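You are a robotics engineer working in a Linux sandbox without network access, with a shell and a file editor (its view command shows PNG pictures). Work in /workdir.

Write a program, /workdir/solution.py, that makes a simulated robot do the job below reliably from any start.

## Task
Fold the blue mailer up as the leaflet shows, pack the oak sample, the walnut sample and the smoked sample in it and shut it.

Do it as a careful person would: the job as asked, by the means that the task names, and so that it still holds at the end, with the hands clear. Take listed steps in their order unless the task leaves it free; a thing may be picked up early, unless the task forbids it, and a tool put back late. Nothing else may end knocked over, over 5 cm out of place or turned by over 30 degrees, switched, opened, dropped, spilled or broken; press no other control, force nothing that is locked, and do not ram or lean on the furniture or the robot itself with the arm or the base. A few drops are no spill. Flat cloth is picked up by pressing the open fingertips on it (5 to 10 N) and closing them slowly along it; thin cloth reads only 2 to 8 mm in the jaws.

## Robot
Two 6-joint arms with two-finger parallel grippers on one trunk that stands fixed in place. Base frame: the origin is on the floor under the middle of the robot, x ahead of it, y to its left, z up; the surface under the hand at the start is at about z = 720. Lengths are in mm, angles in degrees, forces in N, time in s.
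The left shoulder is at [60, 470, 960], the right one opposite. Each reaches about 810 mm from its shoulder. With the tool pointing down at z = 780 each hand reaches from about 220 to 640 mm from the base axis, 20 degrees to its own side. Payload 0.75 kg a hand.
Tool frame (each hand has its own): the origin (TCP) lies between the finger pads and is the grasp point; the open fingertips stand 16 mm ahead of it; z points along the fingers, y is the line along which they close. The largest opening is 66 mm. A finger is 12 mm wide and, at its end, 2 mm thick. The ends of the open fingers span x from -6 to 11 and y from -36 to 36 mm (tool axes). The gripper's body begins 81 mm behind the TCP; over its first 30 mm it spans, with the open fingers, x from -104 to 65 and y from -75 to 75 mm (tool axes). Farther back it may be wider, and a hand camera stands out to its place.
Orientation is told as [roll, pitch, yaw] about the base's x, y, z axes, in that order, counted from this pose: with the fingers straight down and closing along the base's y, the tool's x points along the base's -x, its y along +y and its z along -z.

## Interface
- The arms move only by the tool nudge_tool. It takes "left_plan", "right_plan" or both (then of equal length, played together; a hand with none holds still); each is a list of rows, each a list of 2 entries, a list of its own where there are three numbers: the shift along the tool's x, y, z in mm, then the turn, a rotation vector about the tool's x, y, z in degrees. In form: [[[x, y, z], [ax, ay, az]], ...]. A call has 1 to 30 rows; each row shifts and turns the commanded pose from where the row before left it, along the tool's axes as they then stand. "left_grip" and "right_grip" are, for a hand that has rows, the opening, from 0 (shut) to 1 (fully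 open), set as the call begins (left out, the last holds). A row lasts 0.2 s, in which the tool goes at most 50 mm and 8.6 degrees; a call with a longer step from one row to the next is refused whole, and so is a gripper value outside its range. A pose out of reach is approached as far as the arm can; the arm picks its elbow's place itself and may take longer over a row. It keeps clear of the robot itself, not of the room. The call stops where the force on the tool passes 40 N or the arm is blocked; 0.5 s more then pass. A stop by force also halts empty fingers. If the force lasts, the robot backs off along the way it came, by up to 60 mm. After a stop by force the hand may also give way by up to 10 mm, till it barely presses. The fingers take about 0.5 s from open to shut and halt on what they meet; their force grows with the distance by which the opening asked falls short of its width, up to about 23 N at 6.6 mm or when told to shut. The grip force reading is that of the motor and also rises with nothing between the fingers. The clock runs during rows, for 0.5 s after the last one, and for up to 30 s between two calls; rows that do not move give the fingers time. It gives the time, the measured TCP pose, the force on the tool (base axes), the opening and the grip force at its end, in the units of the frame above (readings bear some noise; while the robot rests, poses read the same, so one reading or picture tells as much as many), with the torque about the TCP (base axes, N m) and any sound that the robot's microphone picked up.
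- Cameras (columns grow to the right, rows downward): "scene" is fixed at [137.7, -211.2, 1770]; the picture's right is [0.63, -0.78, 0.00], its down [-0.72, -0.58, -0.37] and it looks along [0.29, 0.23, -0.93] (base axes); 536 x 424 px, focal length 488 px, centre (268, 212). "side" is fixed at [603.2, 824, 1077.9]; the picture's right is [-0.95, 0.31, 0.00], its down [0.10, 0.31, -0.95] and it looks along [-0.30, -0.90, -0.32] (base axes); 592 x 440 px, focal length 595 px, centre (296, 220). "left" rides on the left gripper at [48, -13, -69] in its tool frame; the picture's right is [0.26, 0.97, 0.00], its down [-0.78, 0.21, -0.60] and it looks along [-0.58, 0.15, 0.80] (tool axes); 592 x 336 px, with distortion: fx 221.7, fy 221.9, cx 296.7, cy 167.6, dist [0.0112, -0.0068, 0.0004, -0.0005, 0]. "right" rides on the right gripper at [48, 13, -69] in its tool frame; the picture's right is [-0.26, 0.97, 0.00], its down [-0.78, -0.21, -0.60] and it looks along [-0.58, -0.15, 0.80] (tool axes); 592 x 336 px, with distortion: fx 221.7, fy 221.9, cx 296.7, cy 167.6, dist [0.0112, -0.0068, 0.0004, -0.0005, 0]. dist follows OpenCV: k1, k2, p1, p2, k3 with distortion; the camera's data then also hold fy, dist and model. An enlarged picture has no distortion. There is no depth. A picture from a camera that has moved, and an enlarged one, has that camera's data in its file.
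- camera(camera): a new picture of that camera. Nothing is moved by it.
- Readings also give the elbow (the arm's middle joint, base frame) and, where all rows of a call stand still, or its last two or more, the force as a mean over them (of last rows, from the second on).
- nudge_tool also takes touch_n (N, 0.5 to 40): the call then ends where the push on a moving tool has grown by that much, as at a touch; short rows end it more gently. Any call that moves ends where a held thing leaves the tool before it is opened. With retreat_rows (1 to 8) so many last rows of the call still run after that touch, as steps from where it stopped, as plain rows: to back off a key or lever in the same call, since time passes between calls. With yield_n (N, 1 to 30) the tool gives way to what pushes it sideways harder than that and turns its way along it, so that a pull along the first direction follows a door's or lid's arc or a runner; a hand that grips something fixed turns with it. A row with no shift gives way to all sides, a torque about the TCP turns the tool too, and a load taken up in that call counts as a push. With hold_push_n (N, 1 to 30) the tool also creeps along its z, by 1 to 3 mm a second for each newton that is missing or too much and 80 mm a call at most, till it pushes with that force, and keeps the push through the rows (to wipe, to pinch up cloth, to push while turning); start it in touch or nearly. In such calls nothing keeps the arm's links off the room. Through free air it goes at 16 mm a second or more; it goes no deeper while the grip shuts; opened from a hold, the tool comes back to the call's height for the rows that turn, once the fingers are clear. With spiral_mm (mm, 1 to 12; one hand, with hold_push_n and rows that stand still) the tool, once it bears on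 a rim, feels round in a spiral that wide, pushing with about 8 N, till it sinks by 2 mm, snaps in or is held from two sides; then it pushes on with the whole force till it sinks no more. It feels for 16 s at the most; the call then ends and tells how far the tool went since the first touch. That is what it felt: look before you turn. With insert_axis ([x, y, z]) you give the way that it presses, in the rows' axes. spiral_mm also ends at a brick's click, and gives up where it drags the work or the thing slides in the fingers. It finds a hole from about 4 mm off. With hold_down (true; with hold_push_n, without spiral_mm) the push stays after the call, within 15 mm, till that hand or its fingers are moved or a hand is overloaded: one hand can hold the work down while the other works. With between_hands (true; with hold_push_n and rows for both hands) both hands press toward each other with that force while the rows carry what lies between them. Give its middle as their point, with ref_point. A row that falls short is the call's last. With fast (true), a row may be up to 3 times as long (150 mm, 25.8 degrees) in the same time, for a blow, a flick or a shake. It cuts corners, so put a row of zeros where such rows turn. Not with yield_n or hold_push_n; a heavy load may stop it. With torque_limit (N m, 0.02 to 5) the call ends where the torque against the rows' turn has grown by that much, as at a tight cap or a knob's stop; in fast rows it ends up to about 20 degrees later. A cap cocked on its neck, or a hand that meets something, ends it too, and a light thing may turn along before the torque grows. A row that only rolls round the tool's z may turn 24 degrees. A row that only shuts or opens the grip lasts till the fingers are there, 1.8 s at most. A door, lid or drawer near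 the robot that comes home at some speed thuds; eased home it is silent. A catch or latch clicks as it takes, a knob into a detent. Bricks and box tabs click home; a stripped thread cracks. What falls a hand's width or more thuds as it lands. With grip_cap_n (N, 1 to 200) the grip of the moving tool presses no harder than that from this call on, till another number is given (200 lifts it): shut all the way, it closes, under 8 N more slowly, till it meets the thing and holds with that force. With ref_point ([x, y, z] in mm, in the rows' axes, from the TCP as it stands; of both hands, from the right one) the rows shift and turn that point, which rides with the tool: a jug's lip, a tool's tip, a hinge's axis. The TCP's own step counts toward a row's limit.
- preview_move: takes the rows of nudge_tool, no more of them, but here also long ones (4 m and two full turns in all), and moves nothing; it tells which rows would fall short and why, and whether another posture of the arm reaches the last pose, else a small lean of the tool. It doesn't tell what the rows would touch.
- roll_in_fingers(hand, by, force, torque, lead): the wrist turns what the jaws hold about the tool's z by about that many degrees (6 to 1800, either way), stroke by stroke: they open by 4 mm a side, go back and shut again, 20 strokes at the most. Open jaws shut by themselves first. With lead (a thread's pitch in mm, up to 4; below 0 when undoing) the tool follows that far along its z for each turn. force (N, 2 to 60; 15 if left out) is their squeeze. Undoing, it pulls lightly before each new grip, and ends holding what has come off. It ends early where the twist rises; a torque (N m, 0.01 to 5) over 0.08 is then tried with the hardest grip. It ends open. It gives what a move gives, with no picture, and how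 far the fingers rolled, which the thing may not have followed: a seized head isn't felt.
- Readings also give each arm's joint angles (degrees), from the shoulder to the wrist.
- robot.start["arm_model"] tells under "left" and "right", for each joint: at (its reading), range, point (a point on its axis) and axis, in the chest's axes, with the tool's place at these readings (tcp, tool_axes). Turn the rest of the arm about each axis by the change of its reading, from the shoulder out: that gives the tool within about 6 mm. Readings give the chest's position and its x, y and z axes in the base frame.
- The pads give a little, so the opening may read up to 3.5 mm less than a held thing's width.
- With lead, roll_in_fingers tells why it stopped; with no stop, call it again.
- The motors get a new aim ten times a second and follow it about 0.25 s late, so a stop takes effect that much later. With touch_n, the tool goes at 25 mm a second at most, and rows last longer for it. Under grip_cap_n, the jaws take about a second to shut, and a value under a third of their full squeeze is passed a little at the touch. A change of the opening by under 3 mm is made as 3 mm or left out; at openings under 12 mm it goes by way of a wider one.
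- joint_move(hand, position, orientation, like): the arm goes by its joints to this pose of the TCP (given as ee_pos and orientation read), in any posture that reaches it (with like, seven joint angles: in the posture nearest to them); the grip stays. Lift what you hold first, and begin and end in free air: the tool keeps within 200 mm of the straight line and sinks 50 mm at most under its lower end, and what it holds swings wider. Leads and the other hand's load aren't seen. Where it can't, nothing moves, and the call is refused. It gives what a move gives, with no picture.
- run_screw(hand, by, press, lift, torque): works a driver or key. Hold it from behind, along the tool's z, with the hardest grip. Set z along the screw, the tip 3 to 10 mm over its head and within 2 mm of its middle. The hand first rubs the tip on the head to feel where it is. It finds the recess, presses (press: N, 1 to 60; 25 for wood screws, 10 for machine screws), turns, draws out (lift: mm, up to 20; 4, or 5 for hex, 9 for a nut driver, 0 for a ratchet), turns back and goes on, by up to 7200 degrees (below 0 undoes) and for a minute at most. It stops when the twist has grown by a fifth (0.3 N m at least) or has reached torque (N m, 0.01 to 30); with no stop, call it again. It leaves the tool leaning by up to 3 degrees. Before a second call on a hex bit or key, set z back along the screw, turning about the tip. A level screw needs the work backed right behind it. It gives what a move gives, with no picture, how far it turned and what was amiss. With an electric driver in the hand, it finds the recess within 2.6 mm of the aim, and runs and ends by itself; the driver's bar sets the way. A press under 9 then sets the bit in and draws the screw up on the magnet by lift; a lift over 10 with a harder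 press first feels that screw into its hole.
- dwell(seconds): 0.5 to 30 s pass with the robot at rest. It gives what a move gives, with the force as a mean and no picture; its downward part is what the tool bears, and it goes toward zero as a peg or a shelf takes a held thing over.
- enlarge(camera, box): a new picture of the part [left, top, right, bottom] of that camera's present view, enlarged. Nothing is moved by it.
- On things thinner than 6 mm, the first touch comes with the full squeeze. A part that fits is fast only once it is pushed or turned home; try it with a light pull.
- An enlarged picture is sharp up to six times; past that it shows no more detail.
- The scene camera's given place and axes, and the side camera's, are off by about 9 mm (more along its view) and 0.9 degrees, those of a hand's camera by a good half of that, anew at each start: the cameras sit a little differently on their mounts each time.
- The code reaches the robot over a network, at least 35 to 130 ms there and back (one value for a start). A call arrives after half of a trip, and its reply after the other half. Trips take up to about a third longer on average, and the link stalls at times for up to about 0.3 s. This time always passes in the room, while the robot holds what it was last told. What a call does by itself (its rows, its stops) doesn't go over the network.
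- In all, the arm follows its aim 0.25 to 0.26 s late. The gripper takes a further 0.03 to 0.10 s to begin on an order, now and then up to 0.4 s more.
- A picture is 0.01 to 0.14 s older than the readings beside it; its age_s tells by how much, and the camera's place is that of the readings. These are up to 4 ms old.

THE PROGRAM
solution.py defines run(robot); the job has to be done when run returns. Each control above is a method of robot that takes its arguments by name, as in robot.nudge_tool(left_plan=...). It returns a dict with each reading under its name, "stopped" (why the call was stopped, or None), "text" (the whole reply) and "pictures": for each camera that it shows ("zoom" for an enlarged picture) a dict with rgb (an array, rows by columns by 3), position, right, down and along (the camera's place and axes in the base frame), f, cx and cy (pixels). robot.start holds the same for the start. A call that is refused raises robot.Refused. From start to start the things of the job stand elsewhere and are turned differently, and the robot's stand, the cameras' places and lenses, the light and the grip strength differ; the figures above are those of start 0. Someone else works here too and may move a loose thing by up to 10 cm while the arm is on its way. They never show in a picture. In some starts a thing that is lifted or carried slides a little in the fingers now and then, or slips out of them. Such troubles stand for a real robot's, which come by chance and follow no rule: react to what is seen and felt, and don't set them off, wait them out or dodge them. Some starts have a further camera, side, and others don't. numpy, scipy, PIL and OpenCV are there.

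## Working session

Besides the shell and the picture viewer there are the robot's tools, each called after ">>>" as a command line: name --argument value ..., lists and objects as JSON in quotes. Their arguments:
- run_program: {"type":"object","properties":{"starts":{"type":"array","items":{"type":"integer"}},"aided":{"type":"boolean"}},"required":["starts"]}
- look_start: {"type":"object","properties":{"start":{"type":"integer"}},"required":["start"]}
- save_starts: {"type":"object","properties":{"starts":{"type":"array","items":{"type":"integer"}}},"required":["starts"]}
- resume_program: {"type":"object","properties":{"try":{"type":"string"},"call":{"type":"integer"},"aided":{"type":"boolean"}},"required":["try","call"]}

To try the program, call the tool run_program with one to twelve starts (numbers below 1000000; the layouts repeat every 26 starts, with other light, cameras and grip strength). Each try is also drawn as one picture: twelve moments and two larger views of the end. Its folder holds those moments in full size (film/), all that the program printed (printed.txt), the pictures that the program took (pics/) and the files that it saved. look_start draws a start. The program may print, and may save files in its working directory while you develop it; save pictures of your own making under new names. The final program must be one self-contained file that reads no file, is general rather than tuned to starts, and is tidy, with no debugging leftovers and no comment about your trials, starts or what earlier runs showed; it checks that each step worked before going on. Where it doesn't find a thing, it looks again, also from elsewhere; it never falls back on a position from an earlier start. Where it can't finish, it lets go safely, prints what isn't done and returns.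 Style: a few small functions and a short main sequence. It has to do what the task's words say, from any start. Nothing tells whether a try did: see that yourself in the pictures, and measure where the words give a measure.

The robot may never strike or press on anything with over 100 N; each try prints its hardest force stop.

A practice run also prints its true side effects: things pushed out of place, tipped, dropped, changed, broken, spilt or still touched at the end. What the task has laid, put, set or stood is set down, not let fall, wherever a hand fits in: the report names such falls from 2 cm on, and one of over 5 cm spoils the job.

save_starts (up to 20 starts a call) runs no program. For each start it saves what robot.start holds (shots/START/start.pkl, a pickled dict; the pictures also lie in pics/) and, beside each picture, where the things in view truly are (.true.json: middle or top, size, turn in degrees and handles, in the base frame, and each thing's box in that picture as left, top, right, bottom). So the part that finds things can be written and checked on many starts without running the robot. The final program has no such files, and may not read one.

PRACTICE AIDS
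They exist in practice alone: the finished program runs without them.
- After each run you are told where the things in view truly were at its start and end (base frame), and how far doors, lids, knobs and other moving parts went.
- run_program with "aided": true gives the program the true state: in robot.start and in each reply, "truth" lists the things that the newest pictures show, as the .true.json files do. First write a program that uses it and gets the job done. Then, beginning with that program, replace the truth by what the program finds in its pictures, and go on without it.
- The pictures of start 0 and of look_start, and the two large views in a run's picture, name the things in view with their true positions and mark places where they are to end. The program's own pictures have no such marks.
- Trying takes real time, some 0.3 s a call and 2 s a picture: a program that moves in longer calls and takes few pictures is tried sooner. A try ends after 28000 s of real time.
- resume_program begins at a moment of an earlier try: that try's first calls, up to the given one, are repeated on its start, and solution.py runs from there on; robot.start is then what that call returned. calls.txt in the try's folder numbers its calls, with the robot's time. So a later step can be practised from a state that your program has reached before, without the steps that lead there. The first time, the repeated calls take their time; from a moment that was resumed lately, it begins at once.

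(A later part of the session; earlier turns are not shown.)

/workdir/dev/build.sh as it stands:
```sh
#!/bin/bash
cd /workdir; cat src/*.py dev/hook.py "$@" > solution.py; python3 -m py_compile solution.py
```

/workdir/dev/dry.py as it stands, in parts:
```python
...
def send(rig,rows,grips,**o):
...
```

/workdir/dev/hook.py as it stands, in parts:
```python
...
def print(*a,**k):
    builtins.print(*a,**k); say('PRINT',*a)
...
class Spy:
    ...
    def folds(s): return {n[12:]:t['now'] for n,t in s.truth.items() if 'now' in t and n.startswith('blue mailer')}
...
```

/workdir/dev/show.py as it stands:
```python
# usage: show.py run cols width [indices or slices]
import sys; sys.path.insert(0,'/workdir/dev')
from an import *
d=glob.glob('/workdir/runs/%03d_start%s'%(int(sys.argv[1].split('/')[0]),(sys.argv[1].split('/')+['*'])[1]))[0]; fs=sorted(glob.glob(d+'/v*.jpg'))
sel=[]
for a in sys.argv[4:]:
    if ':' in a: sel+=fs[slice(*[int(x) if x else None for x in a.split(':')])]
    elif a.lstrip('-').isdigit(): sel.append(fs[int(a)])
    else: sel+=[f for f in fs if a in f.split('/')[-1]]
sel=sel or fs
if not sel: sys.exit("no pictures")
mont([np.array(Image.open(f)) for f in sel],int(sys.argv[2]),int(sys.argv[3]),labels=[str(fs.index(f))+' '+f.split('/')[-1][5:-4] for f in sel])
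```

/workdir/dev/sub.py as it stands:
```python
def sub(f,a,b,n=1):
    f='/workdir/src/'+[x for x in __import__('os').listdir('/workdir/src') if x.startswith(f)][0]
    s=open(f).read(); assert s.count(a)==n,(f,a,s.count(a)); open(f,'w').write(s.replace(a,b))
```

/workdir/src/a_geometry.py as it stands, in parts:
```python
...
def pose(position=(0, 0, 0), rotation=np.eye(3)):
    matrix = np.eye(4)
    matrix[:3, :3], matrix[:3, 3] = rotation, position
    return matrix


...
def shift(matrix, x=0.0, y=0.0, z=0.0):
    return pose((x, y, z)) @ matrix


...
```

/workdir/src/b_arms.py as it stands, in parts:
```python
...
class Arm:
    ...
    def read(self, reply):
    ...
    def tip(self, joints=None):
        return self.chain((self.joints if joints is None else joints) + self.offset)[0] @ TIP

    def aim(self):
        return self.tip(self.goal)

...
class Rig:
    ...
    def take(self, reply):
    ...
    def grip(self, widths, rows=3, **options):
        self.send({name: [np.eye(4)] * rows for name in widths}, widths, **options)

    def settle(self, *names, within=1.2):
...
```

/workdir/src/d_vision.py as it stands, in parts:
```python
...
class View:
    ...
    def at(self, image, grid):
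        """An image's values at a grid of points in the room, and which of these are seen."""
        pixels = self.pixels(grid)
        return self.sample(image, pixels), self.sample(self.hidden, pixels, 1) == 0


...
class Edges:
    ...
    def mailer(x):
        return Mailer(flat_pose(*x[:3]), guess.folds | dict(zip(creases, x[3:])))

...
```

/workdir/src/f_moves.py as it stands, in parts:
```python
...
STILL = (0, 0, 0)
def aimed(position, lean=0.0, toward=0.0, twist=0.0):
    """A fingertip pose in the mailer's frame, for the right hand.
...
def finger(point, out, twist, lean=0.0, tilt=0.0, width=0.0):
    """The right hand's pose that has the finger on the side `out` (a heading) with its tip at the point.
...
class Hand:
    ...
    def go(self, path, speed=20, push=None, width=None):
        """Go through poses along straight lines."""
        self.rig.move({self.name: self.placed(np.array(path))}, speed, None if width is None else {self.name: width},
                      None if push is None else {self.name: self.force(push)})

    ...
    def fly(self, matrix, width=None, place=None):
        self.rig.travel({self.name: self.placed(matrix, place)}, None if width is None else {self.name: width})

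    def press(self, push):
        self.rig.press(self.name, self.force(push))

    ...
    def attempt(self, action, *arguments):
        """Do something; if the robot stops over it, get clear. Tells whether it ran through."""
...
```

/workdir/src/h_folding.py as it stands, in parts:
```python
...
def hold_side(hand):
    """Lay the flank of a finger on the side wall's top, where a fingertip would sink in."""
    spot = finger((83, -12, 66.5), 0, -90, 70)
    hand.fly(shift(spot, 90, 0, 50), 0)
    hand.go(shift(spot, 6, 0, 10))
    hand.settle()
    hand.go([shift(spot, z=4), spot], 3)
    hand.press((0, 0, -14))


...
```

>>> resume_program --try "059_start62" --call 796 --aided true

```text
start 62: the program ran to its end; ended at 1812 s after 50 calls; force stops 0; side effects: none; picture: runs/060_start62/film.png
truly, at the start (base frame, mm): blue mailer middle [310.0, 129.0, 721.0], turned -94.0 degrees; oak sample middle [543.0, 409.0, 728.0], turned 69.0 degrees; blue mailer inside top [314.0, 129.0, 723.0], turned -94.0 degrees; walnut sample middle [563.0, 271.0, 728.0], turned 120.0 degrees; smoked sample middle [517.0, -205.0, 728.0], turned 41.0 degrees; blue mailer right inner wall middle [298.0, -56.0, 721.0], turned to -0.0 degrees (shut 90.0, open 0.0); blue mailer right wall top middle [300.0, -23.0, 721.0], turned to -0.0 degrees (shut 90.0, open 0.0); blue mailer right outer wall middle [303.0, 11.0, 721.0], turned to -0.0 degrees (shut 90.0, open 0.0); blue mailer right front ear middle [223.0, 28.0, 721.0], turned to -0.0 degrees (shut 90.0, open 0.0); blue mailer right back ear middle [384.0, 17.0, 721.0], turned to 0.0 degrees (shut 90.0, open 0.0); blue mailer front wall middle [229.0, 135.0, 721.0], turned to 0.0 degrees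 (shut 90.0, open 0.0); blue mailer right lid wing middle [466.0, 20.0, 721.0], turned to 0.0 degrees (shut 90.0, open 0.0); blue mailer back wall middle [392.0, 124.0, 721.0], turned to -0.0 degrees (shut 90.0, open 0.0); six-sided core middle [508.0, 535.0, 798.0], turned -90.0 degrees; brass wing nut middle [348.0, 468.0, 730.0], turned -20.0 degrees; blue mailer left inner wall middle [323.0, 315.0, 721.0], turned to -0.0 degrees (shut 90.0, open 0.0)
truly, at the end (base frame, mm): blue mailer middle [305.0, 167.0, 721.0], turned -154.0 degrees; oak sample middle [323.0, 180.0, 731.0], turned -67.0 degrees; blue mailer inside top [307.0, 163.0, 723.0], turned -154.0 degrees; walnut sample middle [278.0, 159.0, 731.0], turned 116.0 degrees; smoked sample middle [301.0, 167.0, 747.0], turned -63.0 degrees; blue mailer left wall top middle [382.0, 204.0, 782.0], turned to 94.9 degrees (shut 90.0, open 0.0); blue mailer left front ear middle [369.0, 230.0, 751.0], turned to 89.4 degrees (shut 90.0, open 0.0); blue mailer left lid wing middle [374.0, 199.0, 758.0], turned to 92.5 degrees (shut 90.0, open 0.0); blue mailer lid middle [306.0, 166.0, 780.0], turned to 91.5 degrees (shut 90.0, open 0.0); blue mailer left inner wall middle [378.0, 202.0, 752.0], turned to 84.4 degrees (shut 90.0, open 0.0); blue mailer left outer wall middle [385.0, 205.0, 752.0], turned to 89.6 degrees (shut 90.0, open 0.0); blue mailer front wall middle [283.0, 213.0, 752.0], turned to 89.4 degrees (shut 90.0, open 0.0); blue mailer tuck flap middle [284.0, 210.0, 751.0], turned to 88.1 degrees (shut 90.0, open 0.0); blue mailer left back ear middle [394.0, 178.0, 750.0], turned to 89.5 degrees (shut 90.0, open 0.0); blue mailer back wall middle [328.0, 121.0, 752.0], turned to 90.9 degrees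 (shut 90.0, open 0.0); blue mailer right wall top middle [229.0, 129.0, 783.0], turned to 82.7 degrees (shut 90.0, open 0.0)
truly, parts that move: blue mailer right inner wall turns from 90 (shut) to 0 (open) degrees: -0 at the start, -0 to 106.4 on the way, 96.8 at the end; blue mailer right wall top turns from 90 (shut) to 0 (open) degrees: -0 at the start, -0.2 to 98.7 on the way, 82.7 at the end; blue mailer right outer wall turns from 90 (shut) to 0 (open) degrees: -0 at the start, -0 to 90.4 on the way, 89.6 at the end; blue mailer right front ear turns from 90 (shut) to 0 (open) degrees: -0 at the start, -27.8 to 160.3 on the way, 89.4 at the end; blue mailer right back ear turns from 90 (shut) to 0 (open) degrees: 0 at the start, -30.4 to 147.4 on the way, 89.5 at the end; blue mailer front wall turns from 90 (shut) to 0 (open) degrees: 0 at the start, 0 to 148.5 on the way, 89.4 at the end; blue mailer right lid wing turns from 90 (shut) to 0 (open) degrees: 0 at the start, -16.1 to 149.3 on the way, 89 at the end; blue mailer back wall turns from 90 (shut) to 0 (open) degrees: -0 at the start, -0 to 149 on the way, 90.9 at the end
The mailer is folded, packed and shut.
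```

```bash
cd /workdir; cut -c1-200 runs/060_start62/log.txt; python3 dev/show.py 060/62 4 480
```

```text
#797 snap held T(385,7,-83.0 tilt 0) bw=91 fw=91 lbe=90 lfe=90 liw=84 llw=93 low=90 lwt=95 lid=54 rlw=88 tf=51
#798 snap held T(385,7,-83.0 tilt 0) bw=91 fw=91 lbe=90 lfe=90 liw=84 llw=93 low=90 lwt=95 lid=54 rlw=88 tf=51
#798 t1748 right tuck_in 1
      hold err [ 1.5  0.7 -1. ] F [-7.2 -8.5 20. ]
#821 snap hold T(388,8,-82.0 tilt 0) fw=89 lbe=90 lfe=89 liw=85 llw=93 low=90 lwt=94 lid=92 rfe=89 rwt=83 tf=88
#825 snap shut T(388,8,-82.0 tilt 0) bw=91 fw=89 lbe=90 lfe=90 liw=85 llw=93 low=90 lwt=94 lid=92 rwt=83 tf=88
#826 snap shut T(388,8,-82.0 tilt 0) bw=91 fw=89 lbe=90 lfe=90 liw=85 llw=93 low=90 lwt=94 lid=92 rwt=83 tf=88
#828 snap still T(387,7,-82.0 tilt 0) bw=91 fw=89 lbe=90 lfe=89 liw=87 llw=93 low=90 lwt=92 lid=92 rwt=83 tf=88
#830 snap up6 T(384,12,-82.0 tilt 1) bw=91 fw=89 lbe=90 lfe=89 liw=89 llw=93 low=90 lwt=91 lid=92 rwt=83 tf=88
#833 snap back T(379,52,-82.0 tilt 12) bw=91 fw=89 lbe=90 lfe=89 liw=98 llw=93 low=90 lwt=82 lid=92 rlw=89 tf=88
#834 snap back T(379,52,-82.0 tilt 12) bw=91 fw=89 lbe=90 lfe=89 liw=98 llw=93 low=90 lwt=82 lid=92 rlw=89 tf=88
[ 26.5  33.5 125.7 118.8  60.7 -66.3] [ 27.6   4.4 118.9  20.2  52.  -67.4]
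#836 snap home1 T(352,51,-96.0 tilt 10) bw=91 fw=89 lbe=90 lfe=89 liw=97 llw=93 low=90 lwt=82 lid=92 rlw=89 tf=88
#838 snap home2 T(325,66,-110.0 tilt 19) bw=91 fw=89 lbe=90 lfe=89 liw=96 llw=93 low=90 lwt=83 lid=92 rlw=89 tf=88
#840 snap home3 T(308,88,-125.0 tilt 26) bw=91 fw=89 lbe=90 lfe=89 liw=91 llw=93 low=90 lwt=89 lid=92 rwt=83 tf=88
#842 snap home4 T(303,124,-140.0 tilt 30) bw=91 fw=89 lbe=90 lfe=89 liw=86 llw=93 low=90 lwt=94 lid=92 rwt=83 tf=88
#844 snap home5 T(305,167,-154.0 tilt 0) bw=91 fw=89 lbe=90 lfe=89 liw=84 llw=92 low=90 lwt=95 lid=92 rwt=83 tf=88
#846 snap home6 T(305,167,-154.0 tilt 0) bw=91 fw=89 lbe=90 lfe=89 liw=84 llw=92 low=90 lwt=95 lid=92 rwt=83 tf=88
PRINT The mailer is folded, packed and shut.
== end #846 t1812 real 56
```

View /workdir/dev/a.png

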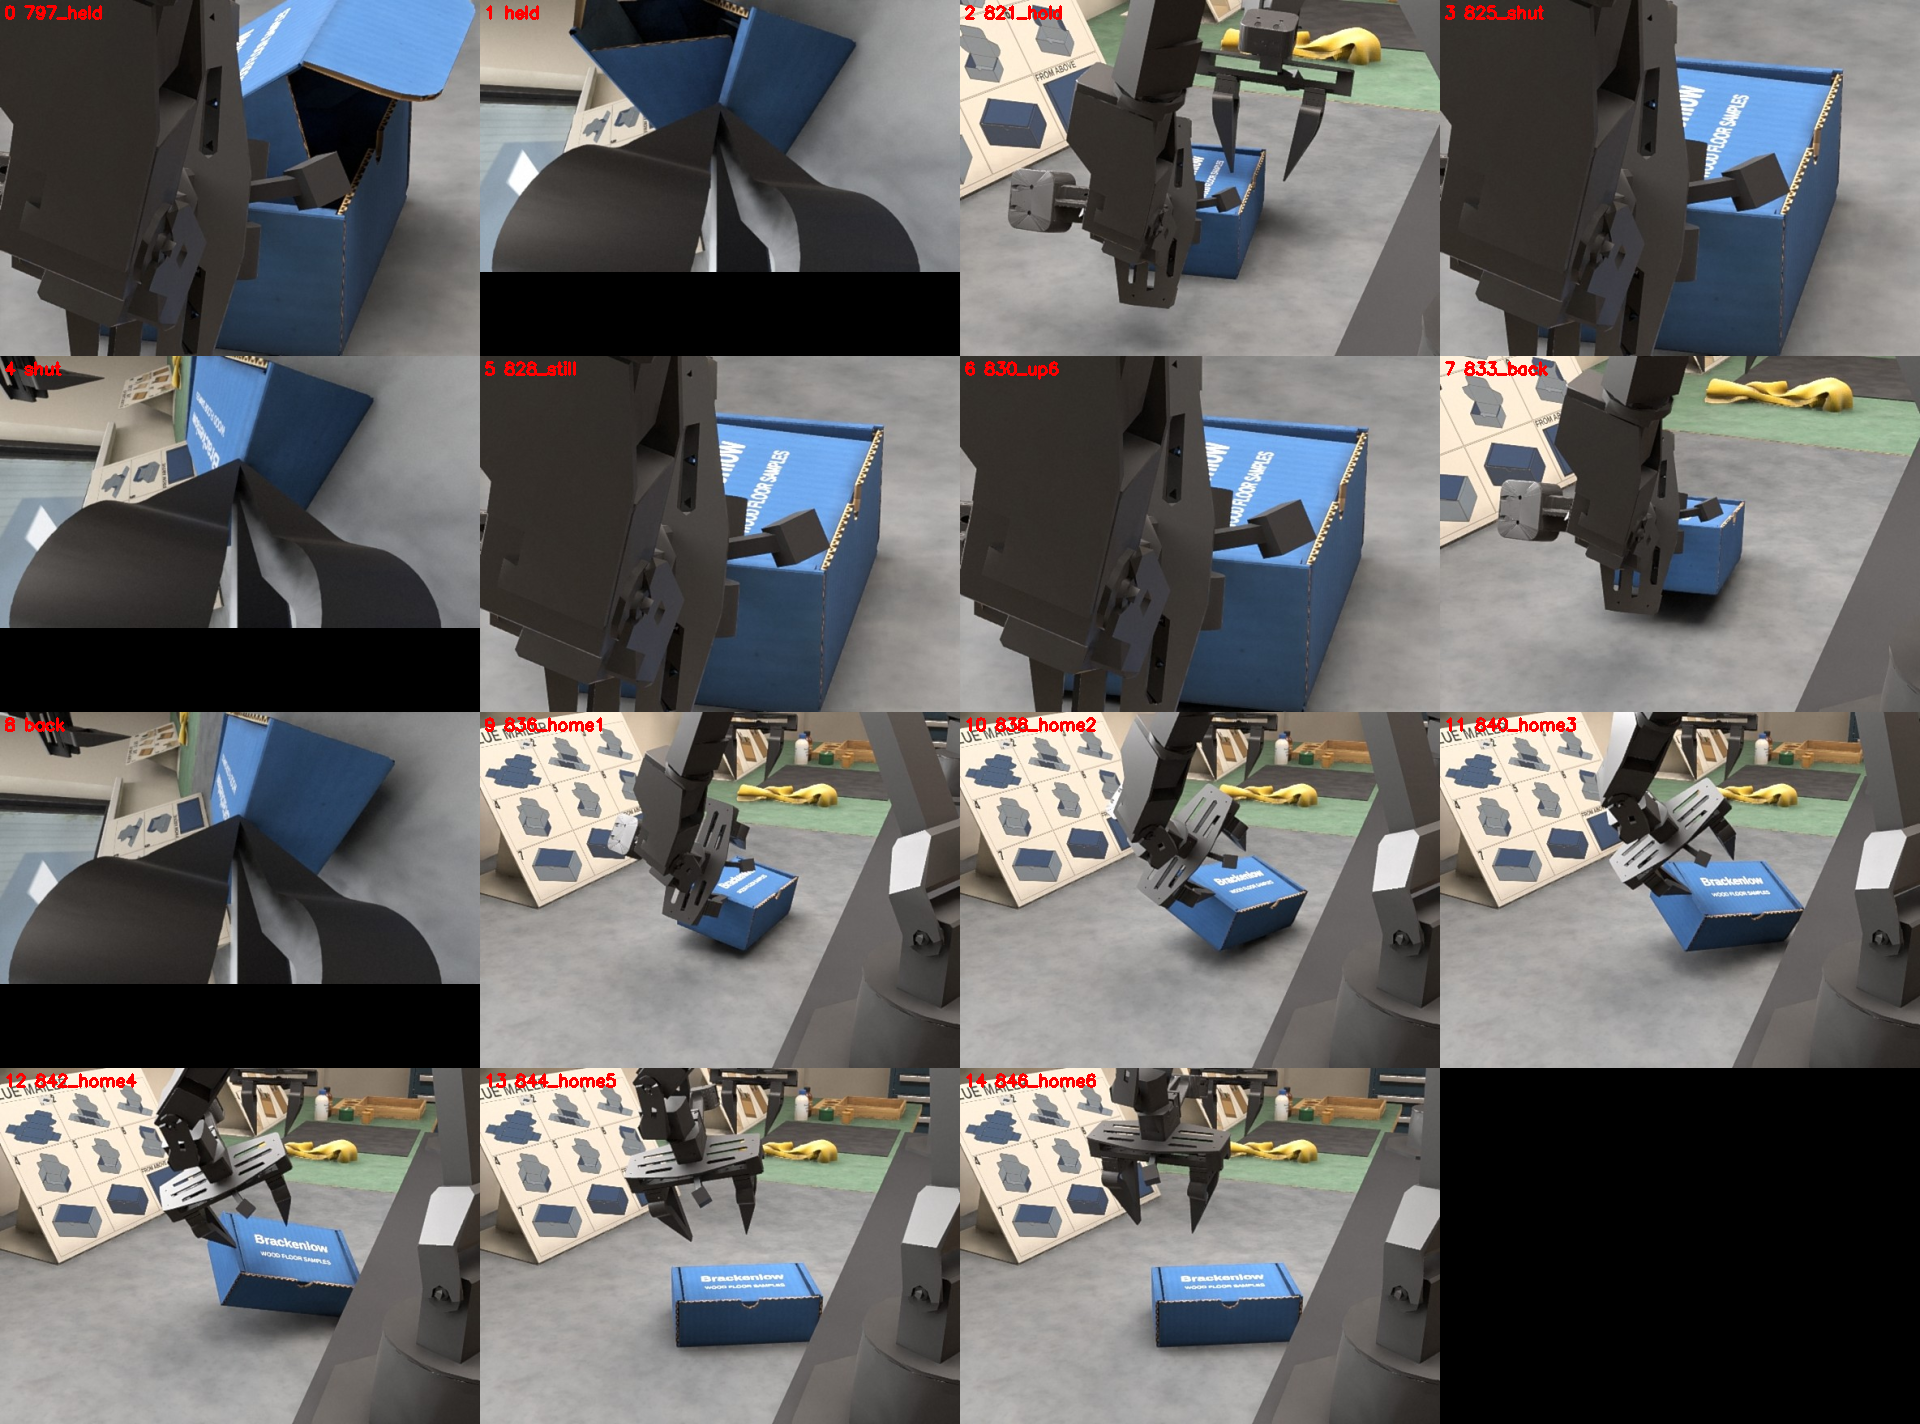

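```bash
cd /workdir; for s in 61 62 53 54 60 58 59; do echo == $s; grep -E "tuck_in:(1782|1786|1787|1788|1790|1792)" runs/059_start$s/all.txt | head -14 | awk -F'|' '{print substr($1,1,5) $3}' | sed -e 's/push\[[^]]*\]//' | paste - - | cut -c1-170; done; for s in 46 52 53 54 56 57 58 59 60 61 62 64; do echo -n "$s: "; sed -n '/step 11/,$p' runs/059_start$s/log.txt | grep -B2 "tuck_in 0" | grep -oE " (lid|tuck|tf)=[0-9]*|[ET]\([^)]*\)" | tr '\n' ' '; echo; done
```

```text
== 61
#816  R* at[19,-34,112] err[2.4,0.0,-3.3]  F[-3,1,4] w51.9	#817  R* at[18,-29,108] err[2.1,-1.4,-6.6]  F[-9,6,-2] w44.1
#818  R* at[19,-29,108] err[2.3,-1.0,-6.6]  F[-8,5,-2] w43.9	#819  R* at[18,-25,108] err[1.7,-3.4,-8.0]  F[-10,4,-3] w38.0
#820  R* at[18,-25,108] err[1.7,-3.5,-7.9]  F[-10,5,-2] w38.0	#821  R* at[17,-22,107] err[0.6,-4.9,-7.7]  F[-8,3,0] w27.9
#822  R* at[17,-22,107] err[0.6,-4.7,-7.6]  F[-8,2,0] w27.8	#823  R* at[15,-22,109] err[-0.9,-8.1,-5.1]  F[0,-2,-1] w23.5
#824  R* at[14,-15,116] err[-2.7,-1.4,1.4]  F[-10,3,-3] w22.9	#825  R* at[14,-15,116] err[-2.7,-1.5,1.5]  F[-11,3,-2] w22.9
#826  R* at[13,-30,91] err[-3.6,-1.2,2.9]  F[-1,-1,5] w23.1	#827  R* at[14,-36,89] err[-2.7,2.5,2.9]  F[1,-3,-5] w38.2
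#828  R* at[15,-42,84] err[-1.5,4.3,4.3]  F[8,-4,3] w50.3	#829  R* at[15,-49,68] err[-1.1,3.5,6.3]  F[14,-8,14] w49.9
== 62
#757  R* at[16,-26,125] err[-0.6,1.3,0.7]  F[-2,1,3] w50.9	#758  R* at[17,-23,124] err[0.6,0.8,4.8]  F[-10,7,-1] w44.1
#759  R* at[17,-23,124] err[0.6,0.8,4.8]  F[-9,7,-1] w44.1	#760  R* at[16,-21,121] err[-0.3,-0.5,4.9]  F[-8,5,-2] w37.2
#761  R* at[16,-21,122] err[-0.3,-0.5,5.0]  F[-8,6,-1] w37.2	#762  R* at[15,-18,122] err[-0.8,-1.5,6.4]  F[-7,2,-2] w29.4
#763  R* at[15,-18,122] err[-0.8,-1.3,6.5]  F[-7,2,0] w29.4	#764  R* at[15,-18,121] err[-1.4,-4.9,6.2]  F[4,-2,0] w22.2
#765  R* at[13,-17,114] err[-3.4,-3.1,-0.6]  F[-3,0,5] w21.9	#766  R* at[13,-17,114] err[-3.4,-3.3,-0.7]  F[-1,0,4] w21.9
#767  R* at[13,-30,89] err[-3.7,-2.3,0.8]  F[-1,-1,5] w21.9	#768  R* at[13,-35,92] err[-2.9,3.1,5.2]  F[0,-2,-2] w38.0
#769  R* at[15,-41,83] err[-1.5,5.0,2.3]  F[8,-4,4] w50.2	#770  R* at[19,-49,68] err[2.4,3.4,5.5]  F[13,-8,16] w49.6
== 53
#788  R* at[15,-28,121] err[-1.2,1.4,0.7]  F[-1,1,3] w51.0	#789  R* at[15,-26,112] err[-1.0,-2.1,-5.8]  F[-10,5,-1] w43.4
#790  R* at[15,-26,112] err[-1.0,-2.0,-5.9]  F[-10,5,-2] w43.2	#791  R* at[15,-23,111] err[-0.9,-2.9,-6.0]  F[-9,4,-2] w34.8
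#792  R* at[15,-23,111] err[-0.9,-2.8,-5.8]  F[-8,3,-1] w34.6	#793  R* at[15,-20,111] err[-1.1,-4.0,-4.5]  F[-7,3,0] w29.2
#794  R* at[15,-20,111] err[-1.1,-3.8,-4.7]  F[-7,2,0] w29.2	#795  R* at[15,-18,112] err[-1.4,-5.3,-3.4]  F[2,-1,1] w23.7
#796  R* at[13,-17,115] err[-3.2,-4.0,-0.1]  F[-10,4,-3] w23.7	#797  R* at[13,-17,115] err[-3.1,-4.2,-0.0]  F[-10,3,-3] w23.7
#798  R* at[13,-30,94] err[-3.6,-2.9,5.4]  F[-2,0,3] w23.4	#799  R* at[15,-37,89] err[-1.7,0.3,2.2]  F[0,0,-4] w38.5
#800  R* at[15,-43,85] err[-1.4,2.3,4.3]  F[6,-3,2] w49.9	#801  R* at[18,-53,62] err[2.1,-0.6,-0.9]  F[8,-5,4] w49.8
== 54
#762  R* at[16,-28,122] err[-0.1,1.1,0.5]  F[-1,0,4] w51.0	#763  R* at[16,-25,123] err[-0.4,-0.1,5.0]  F[-9,5,-3] w43.0
#764  R* at[16,-25,123] err[-0.4,-0.0,5.0]  F[-8,6,-1] w43.0	#765  R* at[15,-23,122] err[-1.4,-2.1,5.6]  F[-8,4,-2] w36.5
#766  R* at[15,-23,122] err[-1.6,-2.1,5.8]  F[-9,4,-2] w36.3	#767  R* at[14,-21,122] err[-2.1,-3.4,6.5]  F[-7,2,-1] w29.6
#768  R* at[14,-20,122] err[-2.2,-3.3,6.6]  F[-8,2,-1] w29.4	#769  R* at[14,-19,122] err[-2.4,-5.5,7.8]  F[1,-1,0] w22.6
#770  R* at[11,-19,115] err[-5.7,-5.3,0.4]  F[-2,-1,5] w22.2	#771  R* at[11,-19,115] err[-5.8,-5.6,0.2]  F[-2,0,3] w22.2
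#772  R* at[11,-31,88] err[-5.6,-3.3,0.2]  F[-1,-1,5] w22.4	#773  R* at[14,-35,89] err[-2.5,2.9,2.4]  F[0,-1,-5] w38.6
#774  R* at[14,-42,81] err[-2.5,4.1,0.5]  F[7,-3,4] w50.7	#775  R* at[18,-50,61] err[2.2,2.1,-0.6]  F[12,-6,13] w50.2
== 60
#780  R* at[15,-29,120] err[-1.2,0.2,-0.8]  F[-1,1,4] w49.9	#781  R* at[15,-25,112] err[-0.9,-1.0,-5.4]  F[-8,6,-1] w42.9
#782  R* at[15,-25,112] err[-0.9,-1.0,-5.3]  F[-9,6,-1] w42.9	#783  R* at[15,-23,112] err[-1.0,-2.7,-5.0]  F[-8,4,-1] w35.9
#784  R* at[15,-23,112] err[-0.9,-2.7,-4.8]  F[-8,5,-2] w35.9	#785  R* at[15,-20,111] err[-1.3,-3.8,-5.1]  F[-8,3,-2] w27.7
#786  R* at[15,-20,111] err[-1.2,-3.9,-4.9]  F[-8,3,-1] w27.7	#787  R* at[15,-18,111] err[-1.4,-5.6,-4.2]  F[1,-2,1] w22.6
#788  R* at[13,-16,115] err[-2.8,-2.9,-0.1]  F[-8,4,-3] w23.0	#789  R* at[13,-16,115] err[-2.9,-3.1,0.0]  F[-7,4,-3] w23.0
#790  R* at[13,-30,92] err[-2.8,-2.5,3.6]  F[-1,-1,5] w22.2	#791  R* at[16,-37,89] err[-0.6,0.8,1.9]  F[0,-1,-3] w38.6
#792  R* at[16,-44,85] err[-0.6,2.1,4.7]  F[5,-4,4] w49.9	#793  R* at[19,-54,62] err[3.0,-1.5,-0.5]  F[8,-6,6] w49.5
== 58
#764  R* at[18,-29,118] err[2.1,2.6,-0.3]  F[-1,1,3] w51.8	#765  R* at[18,-26,112] err[2.2,-0.5,-4.9]  F[-8,6,-3] w44.9
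#766  R* at[19,-26,112] err[2.3,-0.5,-4.9]  F[-8,6,-2] w44.9	#767  R* at[18,-21,112] err[1.7,-2.1,-5.8]  F[-7,5,-3] w37.3
#768  R* at[18,-21,112] err[1.7,-2.0,-5.7]  F[-8,4,-2] w37.3	#769  R* at[18,-19,111] err[1.4,-3.4,-5.0]  F[-6,1,-2] w28.4
#770  R* at[18,-19,112] err[1.4,-3.2,-4.8]  F[-6,3,0] w28.1	#771  R* at[16,-16,112] err[-0.4,-4.2,-3.3]  F[-1,-1,4] w22.1
#772  R* at[16,-16,112] err[-0.6,-4.1,-3.2]  F[-2,-1,4] w22.1	#773  R* at[16,-29,87] err[-0.5,-2.2,-2.5]  F[-1,-2,5] w22.1
#774  R* at[16,-32,88] err[0.0,4.5,-0.1]  F[-1,-1,-3] w37.6	#775  R* at[18,-37,82] err[2.0,7.5,0.6]  F[6,-4,4] w50.2
#776  R* at[22,-46,61] err[5.3,5.6,-2.6]  F[8,-6,9] w49.5	
== 59
#749  R* at[16,-32,117] err[-0.6,0.5,0.8]  F[-1,1,3] w51.0	#750  R* at[17,-29,113] err[0.4,-3.3,-3.1]  F[-10,5,-2] w43.0
#751  R* at[17,-29,113] err[0.4,-3.0,-3.0]  F[-9,6,-2] w43.0	#752  R* at[17,-25,113] err[0.4,-4.8,-3.3]  F[-9,4,-2] w36.5
#753  R* at[17,-25,114] err[0.4,-4.7,-3.1]  F[-9,4,-2] w36.2	#754  R* at[17,-22,113] err[0.4,-5.2,-2.2]  F[-8,3,-1] w29.5
#755  R* at[17,-22,113] err[0.4,-5.2,-2.1]  F[-5,1,-3] w29.2	#756  R* at[16,-18,115] err[-0.3,-5.1,-0.4]  F[-1,-2,6] w21.5
#757  R* at[16,-18,114] err[-0.3,-5.1,-0.6]  F[-2,-2,5] w21.5	#758  R* at[15,-32,87] err[-1.7,-4.8,-1.3]  F[-2,-2,4] w21.5
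#759  R* at[19,-35,87] err[2.3,2.7,0.4]  F[0,0,-3] w37.8	#760  R* at[19,-41,81] err[2.8,4.5,0.3]  F[7,-2,4] w50.0
#761  R* at[23,-50,61] err[6.5,2.3,-1.7]  F[11,-6,11] w49.5	
46: E(378,-0,-92.0)  lid=41  tuck=69 T(374,-2,-92.0 tilt 0)  lid=45  tf=66 
52: E(376,-0,-92.2)  lid=44  tuck=68 T(372,-2,-92.0 tilt 0)  lid=44  tf=67 
53: E(374,-2,-93.4)  lid=45  tuck=70 T(372,-8,-94.0 tilt 0)  lid=46  tf=69 
54: E(365,-10,-94.6)  lid=44  tuck=69 T(363,-8,-94.0 tilt 0)  lid=45  tf=67 
56: E(377,0,-92.6)  lid=44  tuck=68 T(369,-4,-92.0 tilt 0)  lid=44  tf=69 
57: E(372,-2,-93.1)  lid=46  tuck=68 T(369,0,-92.0 tilt 0)  lid=47  tf=66 
58: E(376,-2,-91.8)  lid=48  tuck=65 T(379,1,-90.0 tilt 0)  lid=46  tf=67 
59: E(376,-1,-91.3)  lid=48  tuck=69 T(378,-3,-91.0 tilt 0)  lid=48  tf=67 
60: E(380,-0,-89.8)  lid=45  tuck=71 T(375,-3,-90.0 tilt 0)  lid=45  tf=71 
61: E(373,-2,-92.9)  lid=49  tuck=68 T(369,-2,-93.0 tilt 0)  lid=50  tf=65 
62: E(378,0,-91.1)  lid=42  tuck=67 T(372,-1,-91.0 tilt 0)  lid=44  tf=66 
64: E(375,-3,-91.6)  lid=41  tuck=70 T(369,-6,-92.0 tilt 0)  lid=43  tf=67 
```

```bash
cd /workdir; cat > dev/x.py <<'E'
SNAP=False
RESUME=(59,796,62)
def FIRST(left,right):
    rig=right.rig; take=rig.take; arm=right.arm
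    def t(r):
        try: take(r)
        finally:
            with np.printoptions(precision=2,suppress=True,linewidth=200): builtins.print(_S['spy'].calls,'goal',arm.goal.round(1),'err',arm.joints-arm.goal,'j-cmd',arm.joints-arm.command,'drive',arm.drive.round(1),'z %.1f'%(arm.tip()-arm.aim())[2,3],file=_out)
    rig.take=t
    with np.printoptions(precision=2): builtins.print(arm.lag,file=_out)
    right.folds['lid']=44; right.folds['tuck']=67
    left.press(STILL); left.go(shift(left.at(), z=6), 6)
    p=right.eyes.mailer.place; right.eyes.mailer.place=shift(p,z=45)
    right.attempt(tuck_in,0)
UPTO=0
E
dev/build.sh dev/x.py
```

```text
(no output)
```

>>> resume_program --try "059_start62" --call 796 --aided true

```text
start 62: the program ran to its end; ended at 1797 s after 26 calls; force stops 0; side effects: none; picture: runs/061_start62/film.png
truly, at the start (base frame, mm): blue mailer middle [310.0, 129.0, 721.0], turned -94.0 degrees; oak sample middle [543.0, 409.0, 728.0], turned 69.0 degrees; blue mailer inside top [314.0, 129.0, 723.0], turned -94.0 degrees; walnut sample middle [563.0, 271.0, 728.0], turned 120.0 degrees; smoked sample middle [517.0, -205.0, 728.0], turned 41.0 degrees; blue mailer right inner wall middle [298.0, -56.0, 721.0], turned to -0.0 degrees (shut 90.0, open 0.0); blue mailer right wall top middle [300.0, -23.0, 721.0], turned to -0.0 degrees (shut 90.0, open 0.0); blue mailer right outer wall middle [303.0, 11.0, 721.0], turned to -0.0 degrees (shut 90.0, open 0.0); blue mailer right front ear middle [223.0, 28.0, 721.0], turned to -0.0 degrees (shut 90.0, open 0.0); blue mailer right back ear middle [384.0, 17.0, 721.0], turned to 0.0 degrees (shut 90.0, open 0.0); blue mailer front wall middle [229.0, 135.0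, 721.0], turned to 0.0 degrees (shut 90.0, open 0.0); blue mailer right lid wing middle [466.0, 20.0, 721.0], turned to 0.0 degrees (shut 90.0, open 0.0); blue mailer back wall middle [392.0, 124.0, 721.0], turned to -0.0 degrees (shut 90.0, open 0.0); six-sided core middle [508.0, 535.0, 798.0], turned -90.0 degrees; brass wing nut middle [348.0, 468.0, 730.0], turned -20.0 degrees; blue mailer left inner wall middle [323.0, 315.0, 721.0], turned to -0.0 degrees (shut 90.0, open 0.0)
truly, at the end (base frame, mm): blue mailer middle [385.0, 7.0, 721.0], turned -83.0 degrees; walnut sample middle [389.0, -18.0, 731.0], turned -175.0 degrees; smoked sample middle [387.0, 10.0, 747.0], turned 7.0 degrees; blue mailer left wall top middle [375.0, 91.0, 782.0], turned to 94.8 degrees (shut 90.0, open 0.0); blue mailer left lid wing middle [372.0, 82.0, 792.0], turned to 92.6 degrees (shut 90.0, open 0.0); blue mailer left outer wall middle [374.0, 94.0, 752.0], turned to 89.6 degrees (shut 90.0, open 0.0); blue mailer left inner wall middle [375.0, 87.0, 752.0], turned to 84.6 degrees (shut 90.0, open 0.0); blue mailer lid middle [394.0, 8.0, 810.0], turned to 55.6 degrees (shut 90.0, open 0.0); blue mailer tuck flap middle [328.0, 0.0, 827.0], turned to 57.0 degrees (shut 90.0, open 0.0); blue mailer front wall middle [334.0, 0.0, 752.0], turned to 90.6 degrees (shut 90.0, open 0.0); blue mailer back wall middle [436.0, 13.0, 752.0], turned to 90.9 degrees (shut 90.0, open 0.0); blue mailer right lid wing middle [391.0, -71.0, 791.0], turned to 88.2 degrees (shut 90.0, open 0.0); blue mailer right wall top middle [395.0, -78.0, 783.0], turned to 82.5 degrees (shut 90.0, open 0.0); blue mailer right inner wall middle [395.0, -74.0, 754.0], turned to 96.8 degrees (shut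 90.0, open 0.0); blue mailer right front ear middle [367.0, -81.0, 750.0], turned to 89.5 degrees (shut 90.0, open 0.0); blue mailer right outer wall middle [396.0, -81.0, 752.0], turned to 89.6 degrees (shut 90.0, open 0.0)
truly, parts that move: blue mailer right inner wall turns from 90 (shut) to 0 (open) degrees: -0 at the start, -0 to 96.8 on the way, 96.8 at the end; blue mailer right wall top turns from 90 (shut) to 0 (open) degrees: -0 at the start, -0 to 82.5 on the way, 82.5 at the end; blue mailer right outer wall turns from 90 (shut) to 0 (open) degrees: -0 at the start, -0 to 89.6 on the way, 89.6 at the end; blue mailer right front ear turns from 90 (shut) to 0 (open) degrees: -0 at the start, -0 to 89.5 on the way, 89.5 at the end; blue mailer right back ear turns from 90 (shut) to 0 (open) degrees: 0 at the start, 0 to 0 on the way, 0 at the end; blue mailer front wall turns from 90 (shut) to 0 (open) degrees: 0 at the start, 0 to 90.8 on the way, 90.6 at the end; blue mailer right lid wing turns from 90 (shut) to 0 (open) degrees: 0 at the start, 0 to 88.7 on the way, 88.2 at the end; blue mailer back wall turns from 90 (shut) to 0 (open) degrees: -0 at the start, -0 to 91 on the way, 90.9 at the end
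The mailer is folded, packed and shut.
```

```bash
cd /workdir; cut -c1-200 runs/061_start62/log.txt | sed -e 's/  */ /g'
```

```text
[[ 0.33 1.05 0.49 0.57 0.32 -0.19]
 [-0.32 -0.8 -0.44 0.26 -0.03 -0.51]]
797 goal [ 27.5 4.5 119.4 16.9 51.6 -76.4] err [-0.36 0.79 0.49 0.87 -0.13 -0.85] j-cmd [-0.03 -0.01 0.05 1.13 -0.16 -1.04] drive [-1. 1. 1. 1. 1. -1.] z -6.6
798 goal [ 27.5 4.5 119.4 16.9 51.6 -76.4] err [-0.36 0.79 0.49 0.87 -0.13 -0.85] j-cmd [-0.03 -0.01 0.05 1.13 -0.16 -1.04] drive [-1. 1. 1. 1. 1. -1.] z -6.6
#798 t1750 right tuck_in 0
799 goal [ 30.1 13.7 91.9 19.5 68.6 -76.4] err [-0.17 0.69 -0.17 0.27 0.23 -0.52] j-cmd [-0.49 -0.1 0.32 0.53 0.2 -0.71] drive [ 1. 1. -1. 1. 1. -1.] z -4.3
800 goal [ 50.7 35.4 68.6 16.9 68.5 -54. ] err [ 0.13 0.61 -0.53 -0.2 0.05 0.35] j-cmd [-0.19 -0.18 -0.97 0.05 0.38 0.16] drive [ 1. 1. 1. 1. -1. -1.] z -3.0
801 goal [ 50.7 35.4 68.6 16.9 68.5 -54. ] err [-0. 0.63 -0.45 -0.22 0.28 0.22] j-cmd [ 0.32 1.68 -1.34 -0.14 0.61 0.08] drive [-1. -1. 1. 1. -1. -1.] z -3.8
802 goal [ 50.7 35.4 68.6 16.9 68.5 -54. ] err [-0.19 0.02 -0.03 0.15 0.26 0.21] j-cmd [ 0.14 1.51 -1.23 0.08 0.79 0.07] drive [-1. -1. 1. 1. -1. -1.] z -0.0
803 goal [ 50.7 35.4 68.6 16.9 68.5 -54. ] err [-0.19 0.1 -0.18 -0.23 0.24 0.01] j-cmd [-0.51 1.58 -1.38 0.33 0.95 -0.13] drive [ 1. -1. 1. -1. -1. -1.] z -0.3
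804 goal [ 50.7 35.4 68.6 16.9 68.5 -54. ] err [ 0.09 -0.04 0.04 -0.19 -0.13 0.03] j-cmd [-0.36 1.51 -1.29 0.04 0.75 -0.11] drive [ 1. -1. 1. 1. -1. -1.] z 0.1
805 goal [ 50.7 35.8 69.4 17.1 67.3 -54.4] err [ 0.09 0.33 -0.28 -0.08 0.14 -0.11] j-cmd [-0.36 -0.05 -1.16 0.15 0.64 -0.25] drive [ 1. 1. 1. 1. -1. -1.] z -1.8
806 goal [ 53.7 31.1 78.8 9.1 54.1 -51.9] err [-0.01 0.24 -0.29 -0.04 0.14 -0.31] j-cmd [-0.34 1.3 -0.81 0.52 0.47 -0.82] drive [ 1. -1. 1. -1. -1. 1.] z -0.7
807 goal [ 53.7 31.1 78.8 9.1 54.1 -51.9] err [-0.01 0.22 -0.25 -0.04 0.12 -0.31] j-cmd [-0.34 1.27 -0.77 0.52 0.45 -0.82] drive [ 1. -1. 1. -1. -1. 1.] z -0.7
808 goal [ 55.9 28.5 84.6 1.2 45. -47.4] err [ 0.02 0.02 0.03 0.05 -0.22 -0.31] j-cmd [-0.3 1.07 -0.49 0.62 0.11 -0.83] drive [ 1. -1. 1. -1. -1. 1.] z -0.0
809 goal [ 55.9 28.5 84.6 1.2 45. -47.4] err [ 0.05 -0.05 0.15 -0.06 -0.34 -0.21] j-cmd [-0.27 1. -0.37 0.5 -0.01 -0.72] drive [ 1. -1. 1. -1. -1. 1.] z 0.1
810 goal [ 58. 26.8 89.6 -9.2 37. -39.7] err [ 0.03 0.09 -0.19 0.13 -0.1 -0.25] j-cmd [-0.29 1.14 -0.71 0.69 0.23 -0.76] drive [ 1. -1. 1. -1. -1. 1.] z 0.5
811 goal [ 58. 26.8 89.6 -9.2 37. -39.7] err [ 0.01 0.07 -0.19 0.14 -0.09 -0.27] j-cmd [-0.31 1.12 -0.71 0.71 0.24 -0.79] drive [ 1. -1. 1. -1. -1. 1.] z 0.6
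812 goal [ 60.8 25.5 95.3 -29.2 29.1 -22.6] err [ 0.05 -0.1 0.09 0.01 -0.37 -0.04] j-cmd [-0.27 0.95 -0.43 0.58 -0.04 -0.55] drive [ 1. -1. 1. -1. -1. 1.] z 1.0
813 goal [ 60.8 25.5 95.3 -29.2 29.1 -22.6] err [ 0.06 -0.1 0.04 -0.03 -0.25 -0.06] j-cmd [-0.26 0.95 -0.48 0.54 0.08 -0.57] drive [ 1. -1. 1. -1. -1. 1.] z 1.1
814 goal [ 68.8 29.2 107.7 -97.4 33. 43.7] err [-0.03 0.06 -0.01 -0.96 -0.5 0.8 ] j-cmd [-0.35 -0.64 -0.53 -0.39 -0.53 0.28] drive [ 1. 1. 1. -1. 1. 1.] z -0.1
815 goal [ 62. 26.6 98.3 -25.8 27.4 -22.5] err [-0.26 0.33 -0.27 0.47 -0.12 -0.81] j-cmd [ 0.07 -0.38 0.21 0.69 -0.15 -0.95] drive [-1. 1. -1. 1. 1. -1.] z -1.5
816 goal [ 61.5 27. 97.6 -17.8 28.9 -28.9] err [-0.22 0.32 -0.25 0.43 -0.18 -0.83] j-cmd [ 0.11 -0.39 0.23 0.66 -0.21 -0.97] drive [-1. 1. -1. 1. 1. -1.] z -1.4
817 goal [ 55.5 33.1 86.8 11.4 45. -52.5] err [-0.12 0.8 -0.17 -0.01 0.51 -0.43] j-cmd [ 0.21 -0.36 -0.06 0.4 0.33 -0.57] drive [-1. 1. -1. 1. 1. -1.] z -7.0
818 goal [ 55.5 33.1 86.8 11.4 45. -52.5] err [-0.14 1.77 0.09 -0.43 0.67 -0.41] j-cmd [ 0.19 -0.47 -0.69 0.41 0.15 -0.56] drive [-1. 1. -1. 1. 1. -1.] z -17.7
819 goal [ 55.5 33.1 86.8 11.4 45. -52.5] err [-0.14 1.94 0.11 -0.45 0.77 -0.44] j-cmd [ 0.19 -0.3 -0.67 0.39 0.24 -0.58] drive [-1. 1. -1. 1. 1. -1.] z -19.4
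 hold err [ 7.7 -4. -19.4] F [-2. -0.8 2.5]
820 goal [ 55.5 33.1 86.8 11.4 45. -52.5] err [-0.3 1.83 -0.52 0.11 0.53 -0.43] j-cmd [ 0.03 1.13 -0.04 0.34 0.51 -0.57] drive [-1. 1. -1. 1. 1. -1.] z -14.6
821 goal [ 55.5 31.3 85.8 10.8 47.8 -51.7] err [-0.32 0.16 -0.36 -0.03 0.28 -0.24] j-cmd [ 0.01 1.21 0.12 0.53 0.25 -0.75] drive [-1. -1. -1. -1. 1. 1.] z 0.3
822 goal [ 32.3 15.9 91.6 14.3 67.7 -72.8] err [-0.37 0.22 -0.27 0.32 -0.2 -0.34] j-cmd [-0.05 1.27 -0.79 0.55 -0.23 -0.48] drive [-1. -1. 1. 1. 1. -1.] z 0.1
PRINT The mailer is folded, packed and shut.
== end #822 t1797 real 20
```

```bash
cd /workdir
cat > dev/s1.py <<'E'
exec(open('/workdir/dev/sub.py').read())
sub('h','''    """Lay the flank of a finger on the side wall's top, where a fingertip would sink in."""
    spot = finger((83, -12, 66.5), 0, -90, 70)
    hand.fly(shift(spot, 90, 0, 50), 0)
''','''    """Lay the narrow sides of the open fingers on the side wall's top, where a flat fingertip would cut in."""
    spot = aimed((82.5, -4, 65), 72) @ pose((-6, 0, 0))
    hand.fly(shift(spot, 90, 0, 50), 50)
''')
sub('h','''    hand.go([shift(spot, z=4), spot], 3)
    hand.press((0, 0, -14))''','''    hand.go([shift(spot, z=4), spot], 3)
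    hand.press((0, 0, -11))''')
sub('b','''        self.send({name: [np.eye(4)] * rows for name in widths}, widths, **options)
''','''        self.send({name: [np.eye(4)] * rows for name in widths}, widths, **options)
''')
E
python3 dev/s1.py; cat dev/dry.py | head -70; grep -n "\.grip(" src/*.py
```

```text
# dry run of src: ideal arms, no pictures. usage: dry.py layout [first step] [last step]
import sys,os,pickle,traceback,numpy as np
sys.path.insert(0,'/workdir/dev')
import lay; G=lay.__dict__; from lay import *
from scipy.spatial import ConvexHull
K=int(sys.argv[1]); A=int(sys.argv[2]) if len(sys.argv)>2 else 0; B=int(sys.argv[3]) if len(sys.argv)>3 else 99
PART=['f-','f+','rail','body','D405','cam']
def dense(h):
    s=np.linspace(0,1,5)[:,None,None,None]; return np.unique((h[:,None]*s+h*(1-s)).reshape(-1,3).round(1),axis=0)
_H={}
def prep(w):
    w=round(w)
    if w not in _H: _H[w]=[(dense(h),ConvexHull(h).equations) for h in hand_hulls(w)]
    return _H[w]
BE=(dense(BEAM),ConvexHull(BEAM).equations)
def d2(A,TA,B,TB):
    M=inverse(TA)@TB
    return min((carry(M,B[0])@A[1][:,:3].T+A[1][:,3]).max(1).min(),(carry(inverse(M),A[0])@B[1][:,:3].T+B[1][:,3]).max(1).min())
T=truth(K); TOPS={w:flat_pose(*T[w+' sample']['centre'][:2],T[w+' sample']['yaw'],736) for w in WOODS if w+' sample' in T}
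CL={n:t for n,t in T.items() if not n.startswith('blue') and 'size' in t and 'centre' in t and not n.endswith('sample')}
def boxh(t): h=carry(flat_pose(*t['centre'][:2],t.get('yaw',0),t['centre'][2]),block(*[(-s/2,s/2) for s in t['size']])); return dense(h),ConvexHull(h).equations
CL={n:boxh(t) for n,t in CL.items()}
class Fake:
    class Refused(Exception): pass
    start=pickle.load(open('/workdir/shots/%d/start.pkl'%K,'rb'))
    def __getattr__(s,k): return lambda **kw: {'text':'','stopped':None}
_st=Arm.step_to
def st(s,j,p):
    s.__dict__.setdefault('trk',[]).append(j); return _st(s,j,p)
Arm.step_to=st
_P={k:(lambda h:(dense(h),ConvexHull(h).equations))(np.array([(u,v,z) for u,v in PANELS[k][3] for z in(0,3)])) for k in PANELS}
ROWS=[0,0]; SEEN=set()
def send(rig,rows,grips,**o):
    m=eyes.mailer; FR={k:f for k,f in m.frames().items() if f[2,2]<0.99}; N=max(map(len,rows.values())); ROWS[0]+=N; ROWS[1]+=(N+29)//30; rig.heard='click'
    for n,w in grips.items(): rig.arms[n].width=w
    tr={n:a.__dict__.pop('trk',[]) or [a.goal] for n,a in rig.arms.items()}; N=max(map(len,tr.values())); w={}
    def note(k,v,t=''):
        if v<w.get(k,(1e9,))[0]: w[k]=(v,t)
    for i in sorted(set(list(range(0,N,3))+[N-1])):
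        T={}
        for n,a in rig.arms.items():
            j=tr[n][min(i,len(tr[n])-1)]; T[n]=a.tip(j)
            if n in rows:
                note('q6',175-abs(j[5]),n); note('q5',abs(j[4]),n); note('elbow',j[2],n)
                for p,h in zip(PART,prep(a.width)):
                    if p[0]!='f' or FLY[0]: note('table',carry(T[n],h[0])[:,2].min()-TABLE,n+p)
                    for k,f in FR.items():
                        if p[0]!='f' or FLY[0]: note('card',d2(_P[k],f,h,T[n]),n+' '+p+'/'+k)
                    note('beam',d2(BE,np.eye(4),h,T[n]),n+p)
                    for k,c in CL.items():
                        if np.linalg.norm(c[0][0]-T[n][:3,3])<400: note('clutter',d2(c,np.eye(4),h,T[n]),n+p+'/'+k)
                    for k,t in TOPS.items():
                        if p[0]!='f' or FLY[0]: note('sample',d2(SB,t,h,T[n]),n+p+'/'+k)
        if np.linalg.norm(T['left'][:3,3]-T['right'][:3,3])<330:
            for p,h in zip(PART,prep(rig.arms['left'].width)):
                for q,g in zip(PART,prep(rig.arms['right'].width)): note('hands',d2(h,T['left'],g,T['right']),p+'/'+q)
    lim=dict(q6=8,card=6 if not FLY[0] else 10,q5=13,elbow=24,table=10,beam=15,hands=28,clutter=25,sample=8); bad=['%s %.0f %s'%(k,*v) for k,v in w.items() if v[0]<lim[k]]
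    if bad and (where(),str(bad)) not in SEEN: SEEN.add((where(),str(bad))); print(where(),'; '.join(bad))
    for a in rig.arms.values(): a.joints=a.goal.copy()
h=block((-42,42),(-20,20),(-16,0)); SB=(dense(h),ConvexHull(h).equations)
_L=lay.src.split('\n'); FLY=[0]
_tv=Rig.travel
def tv(*a,**k):
    FLY[0]=1
    try: _tv(*a,**k)
    finally: FLY[0]=0
Rig.travel=tv
def where():
    f=[x for x in traceback.extract_stack() if x.filename=='<string>' and x.name not in('send','move','travel','go','fly','sweep','attempt','fold','press','both_fly')]
    return '>'.join(x.name for x in f[-2:])+'[%s]'%(_L[f[-1].lineno-1].strip()[:42])
src/f_moves.py:96:        self.rig.grip({self.name: width}, rows, **options)
src/f_moves.py:118:        self.grip(min(self.arm.width + 12, OPENING), grip_cap_n=200)
src/g_samples.py:70:    hand.grip(0, 5)
src/g_samples.py:86:    hand.grip(SAMPLE[1] + 7)
src/g_samples.py:174:    hand.grip(OPENING, 2)
src/h_folding.py:68:    hand.grip(0, 5)
src/h_folding.py:77:    hand.grip(24, 3)
src/h_folding.py:337:        hand.grip(0, 3)
src/h_folding.py:338:        hand.grip(0, grip_cap_n=7)
src/h_folding.py:341:        hand.grip(26, 1, grip_cap_n=200)
src/h_folding.py:392:    hand.grip(0, 5)
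src/h_folding.py:396:    hand.grip(20)
src/h_folding.py:466:        hand.grip(width, 1)
```

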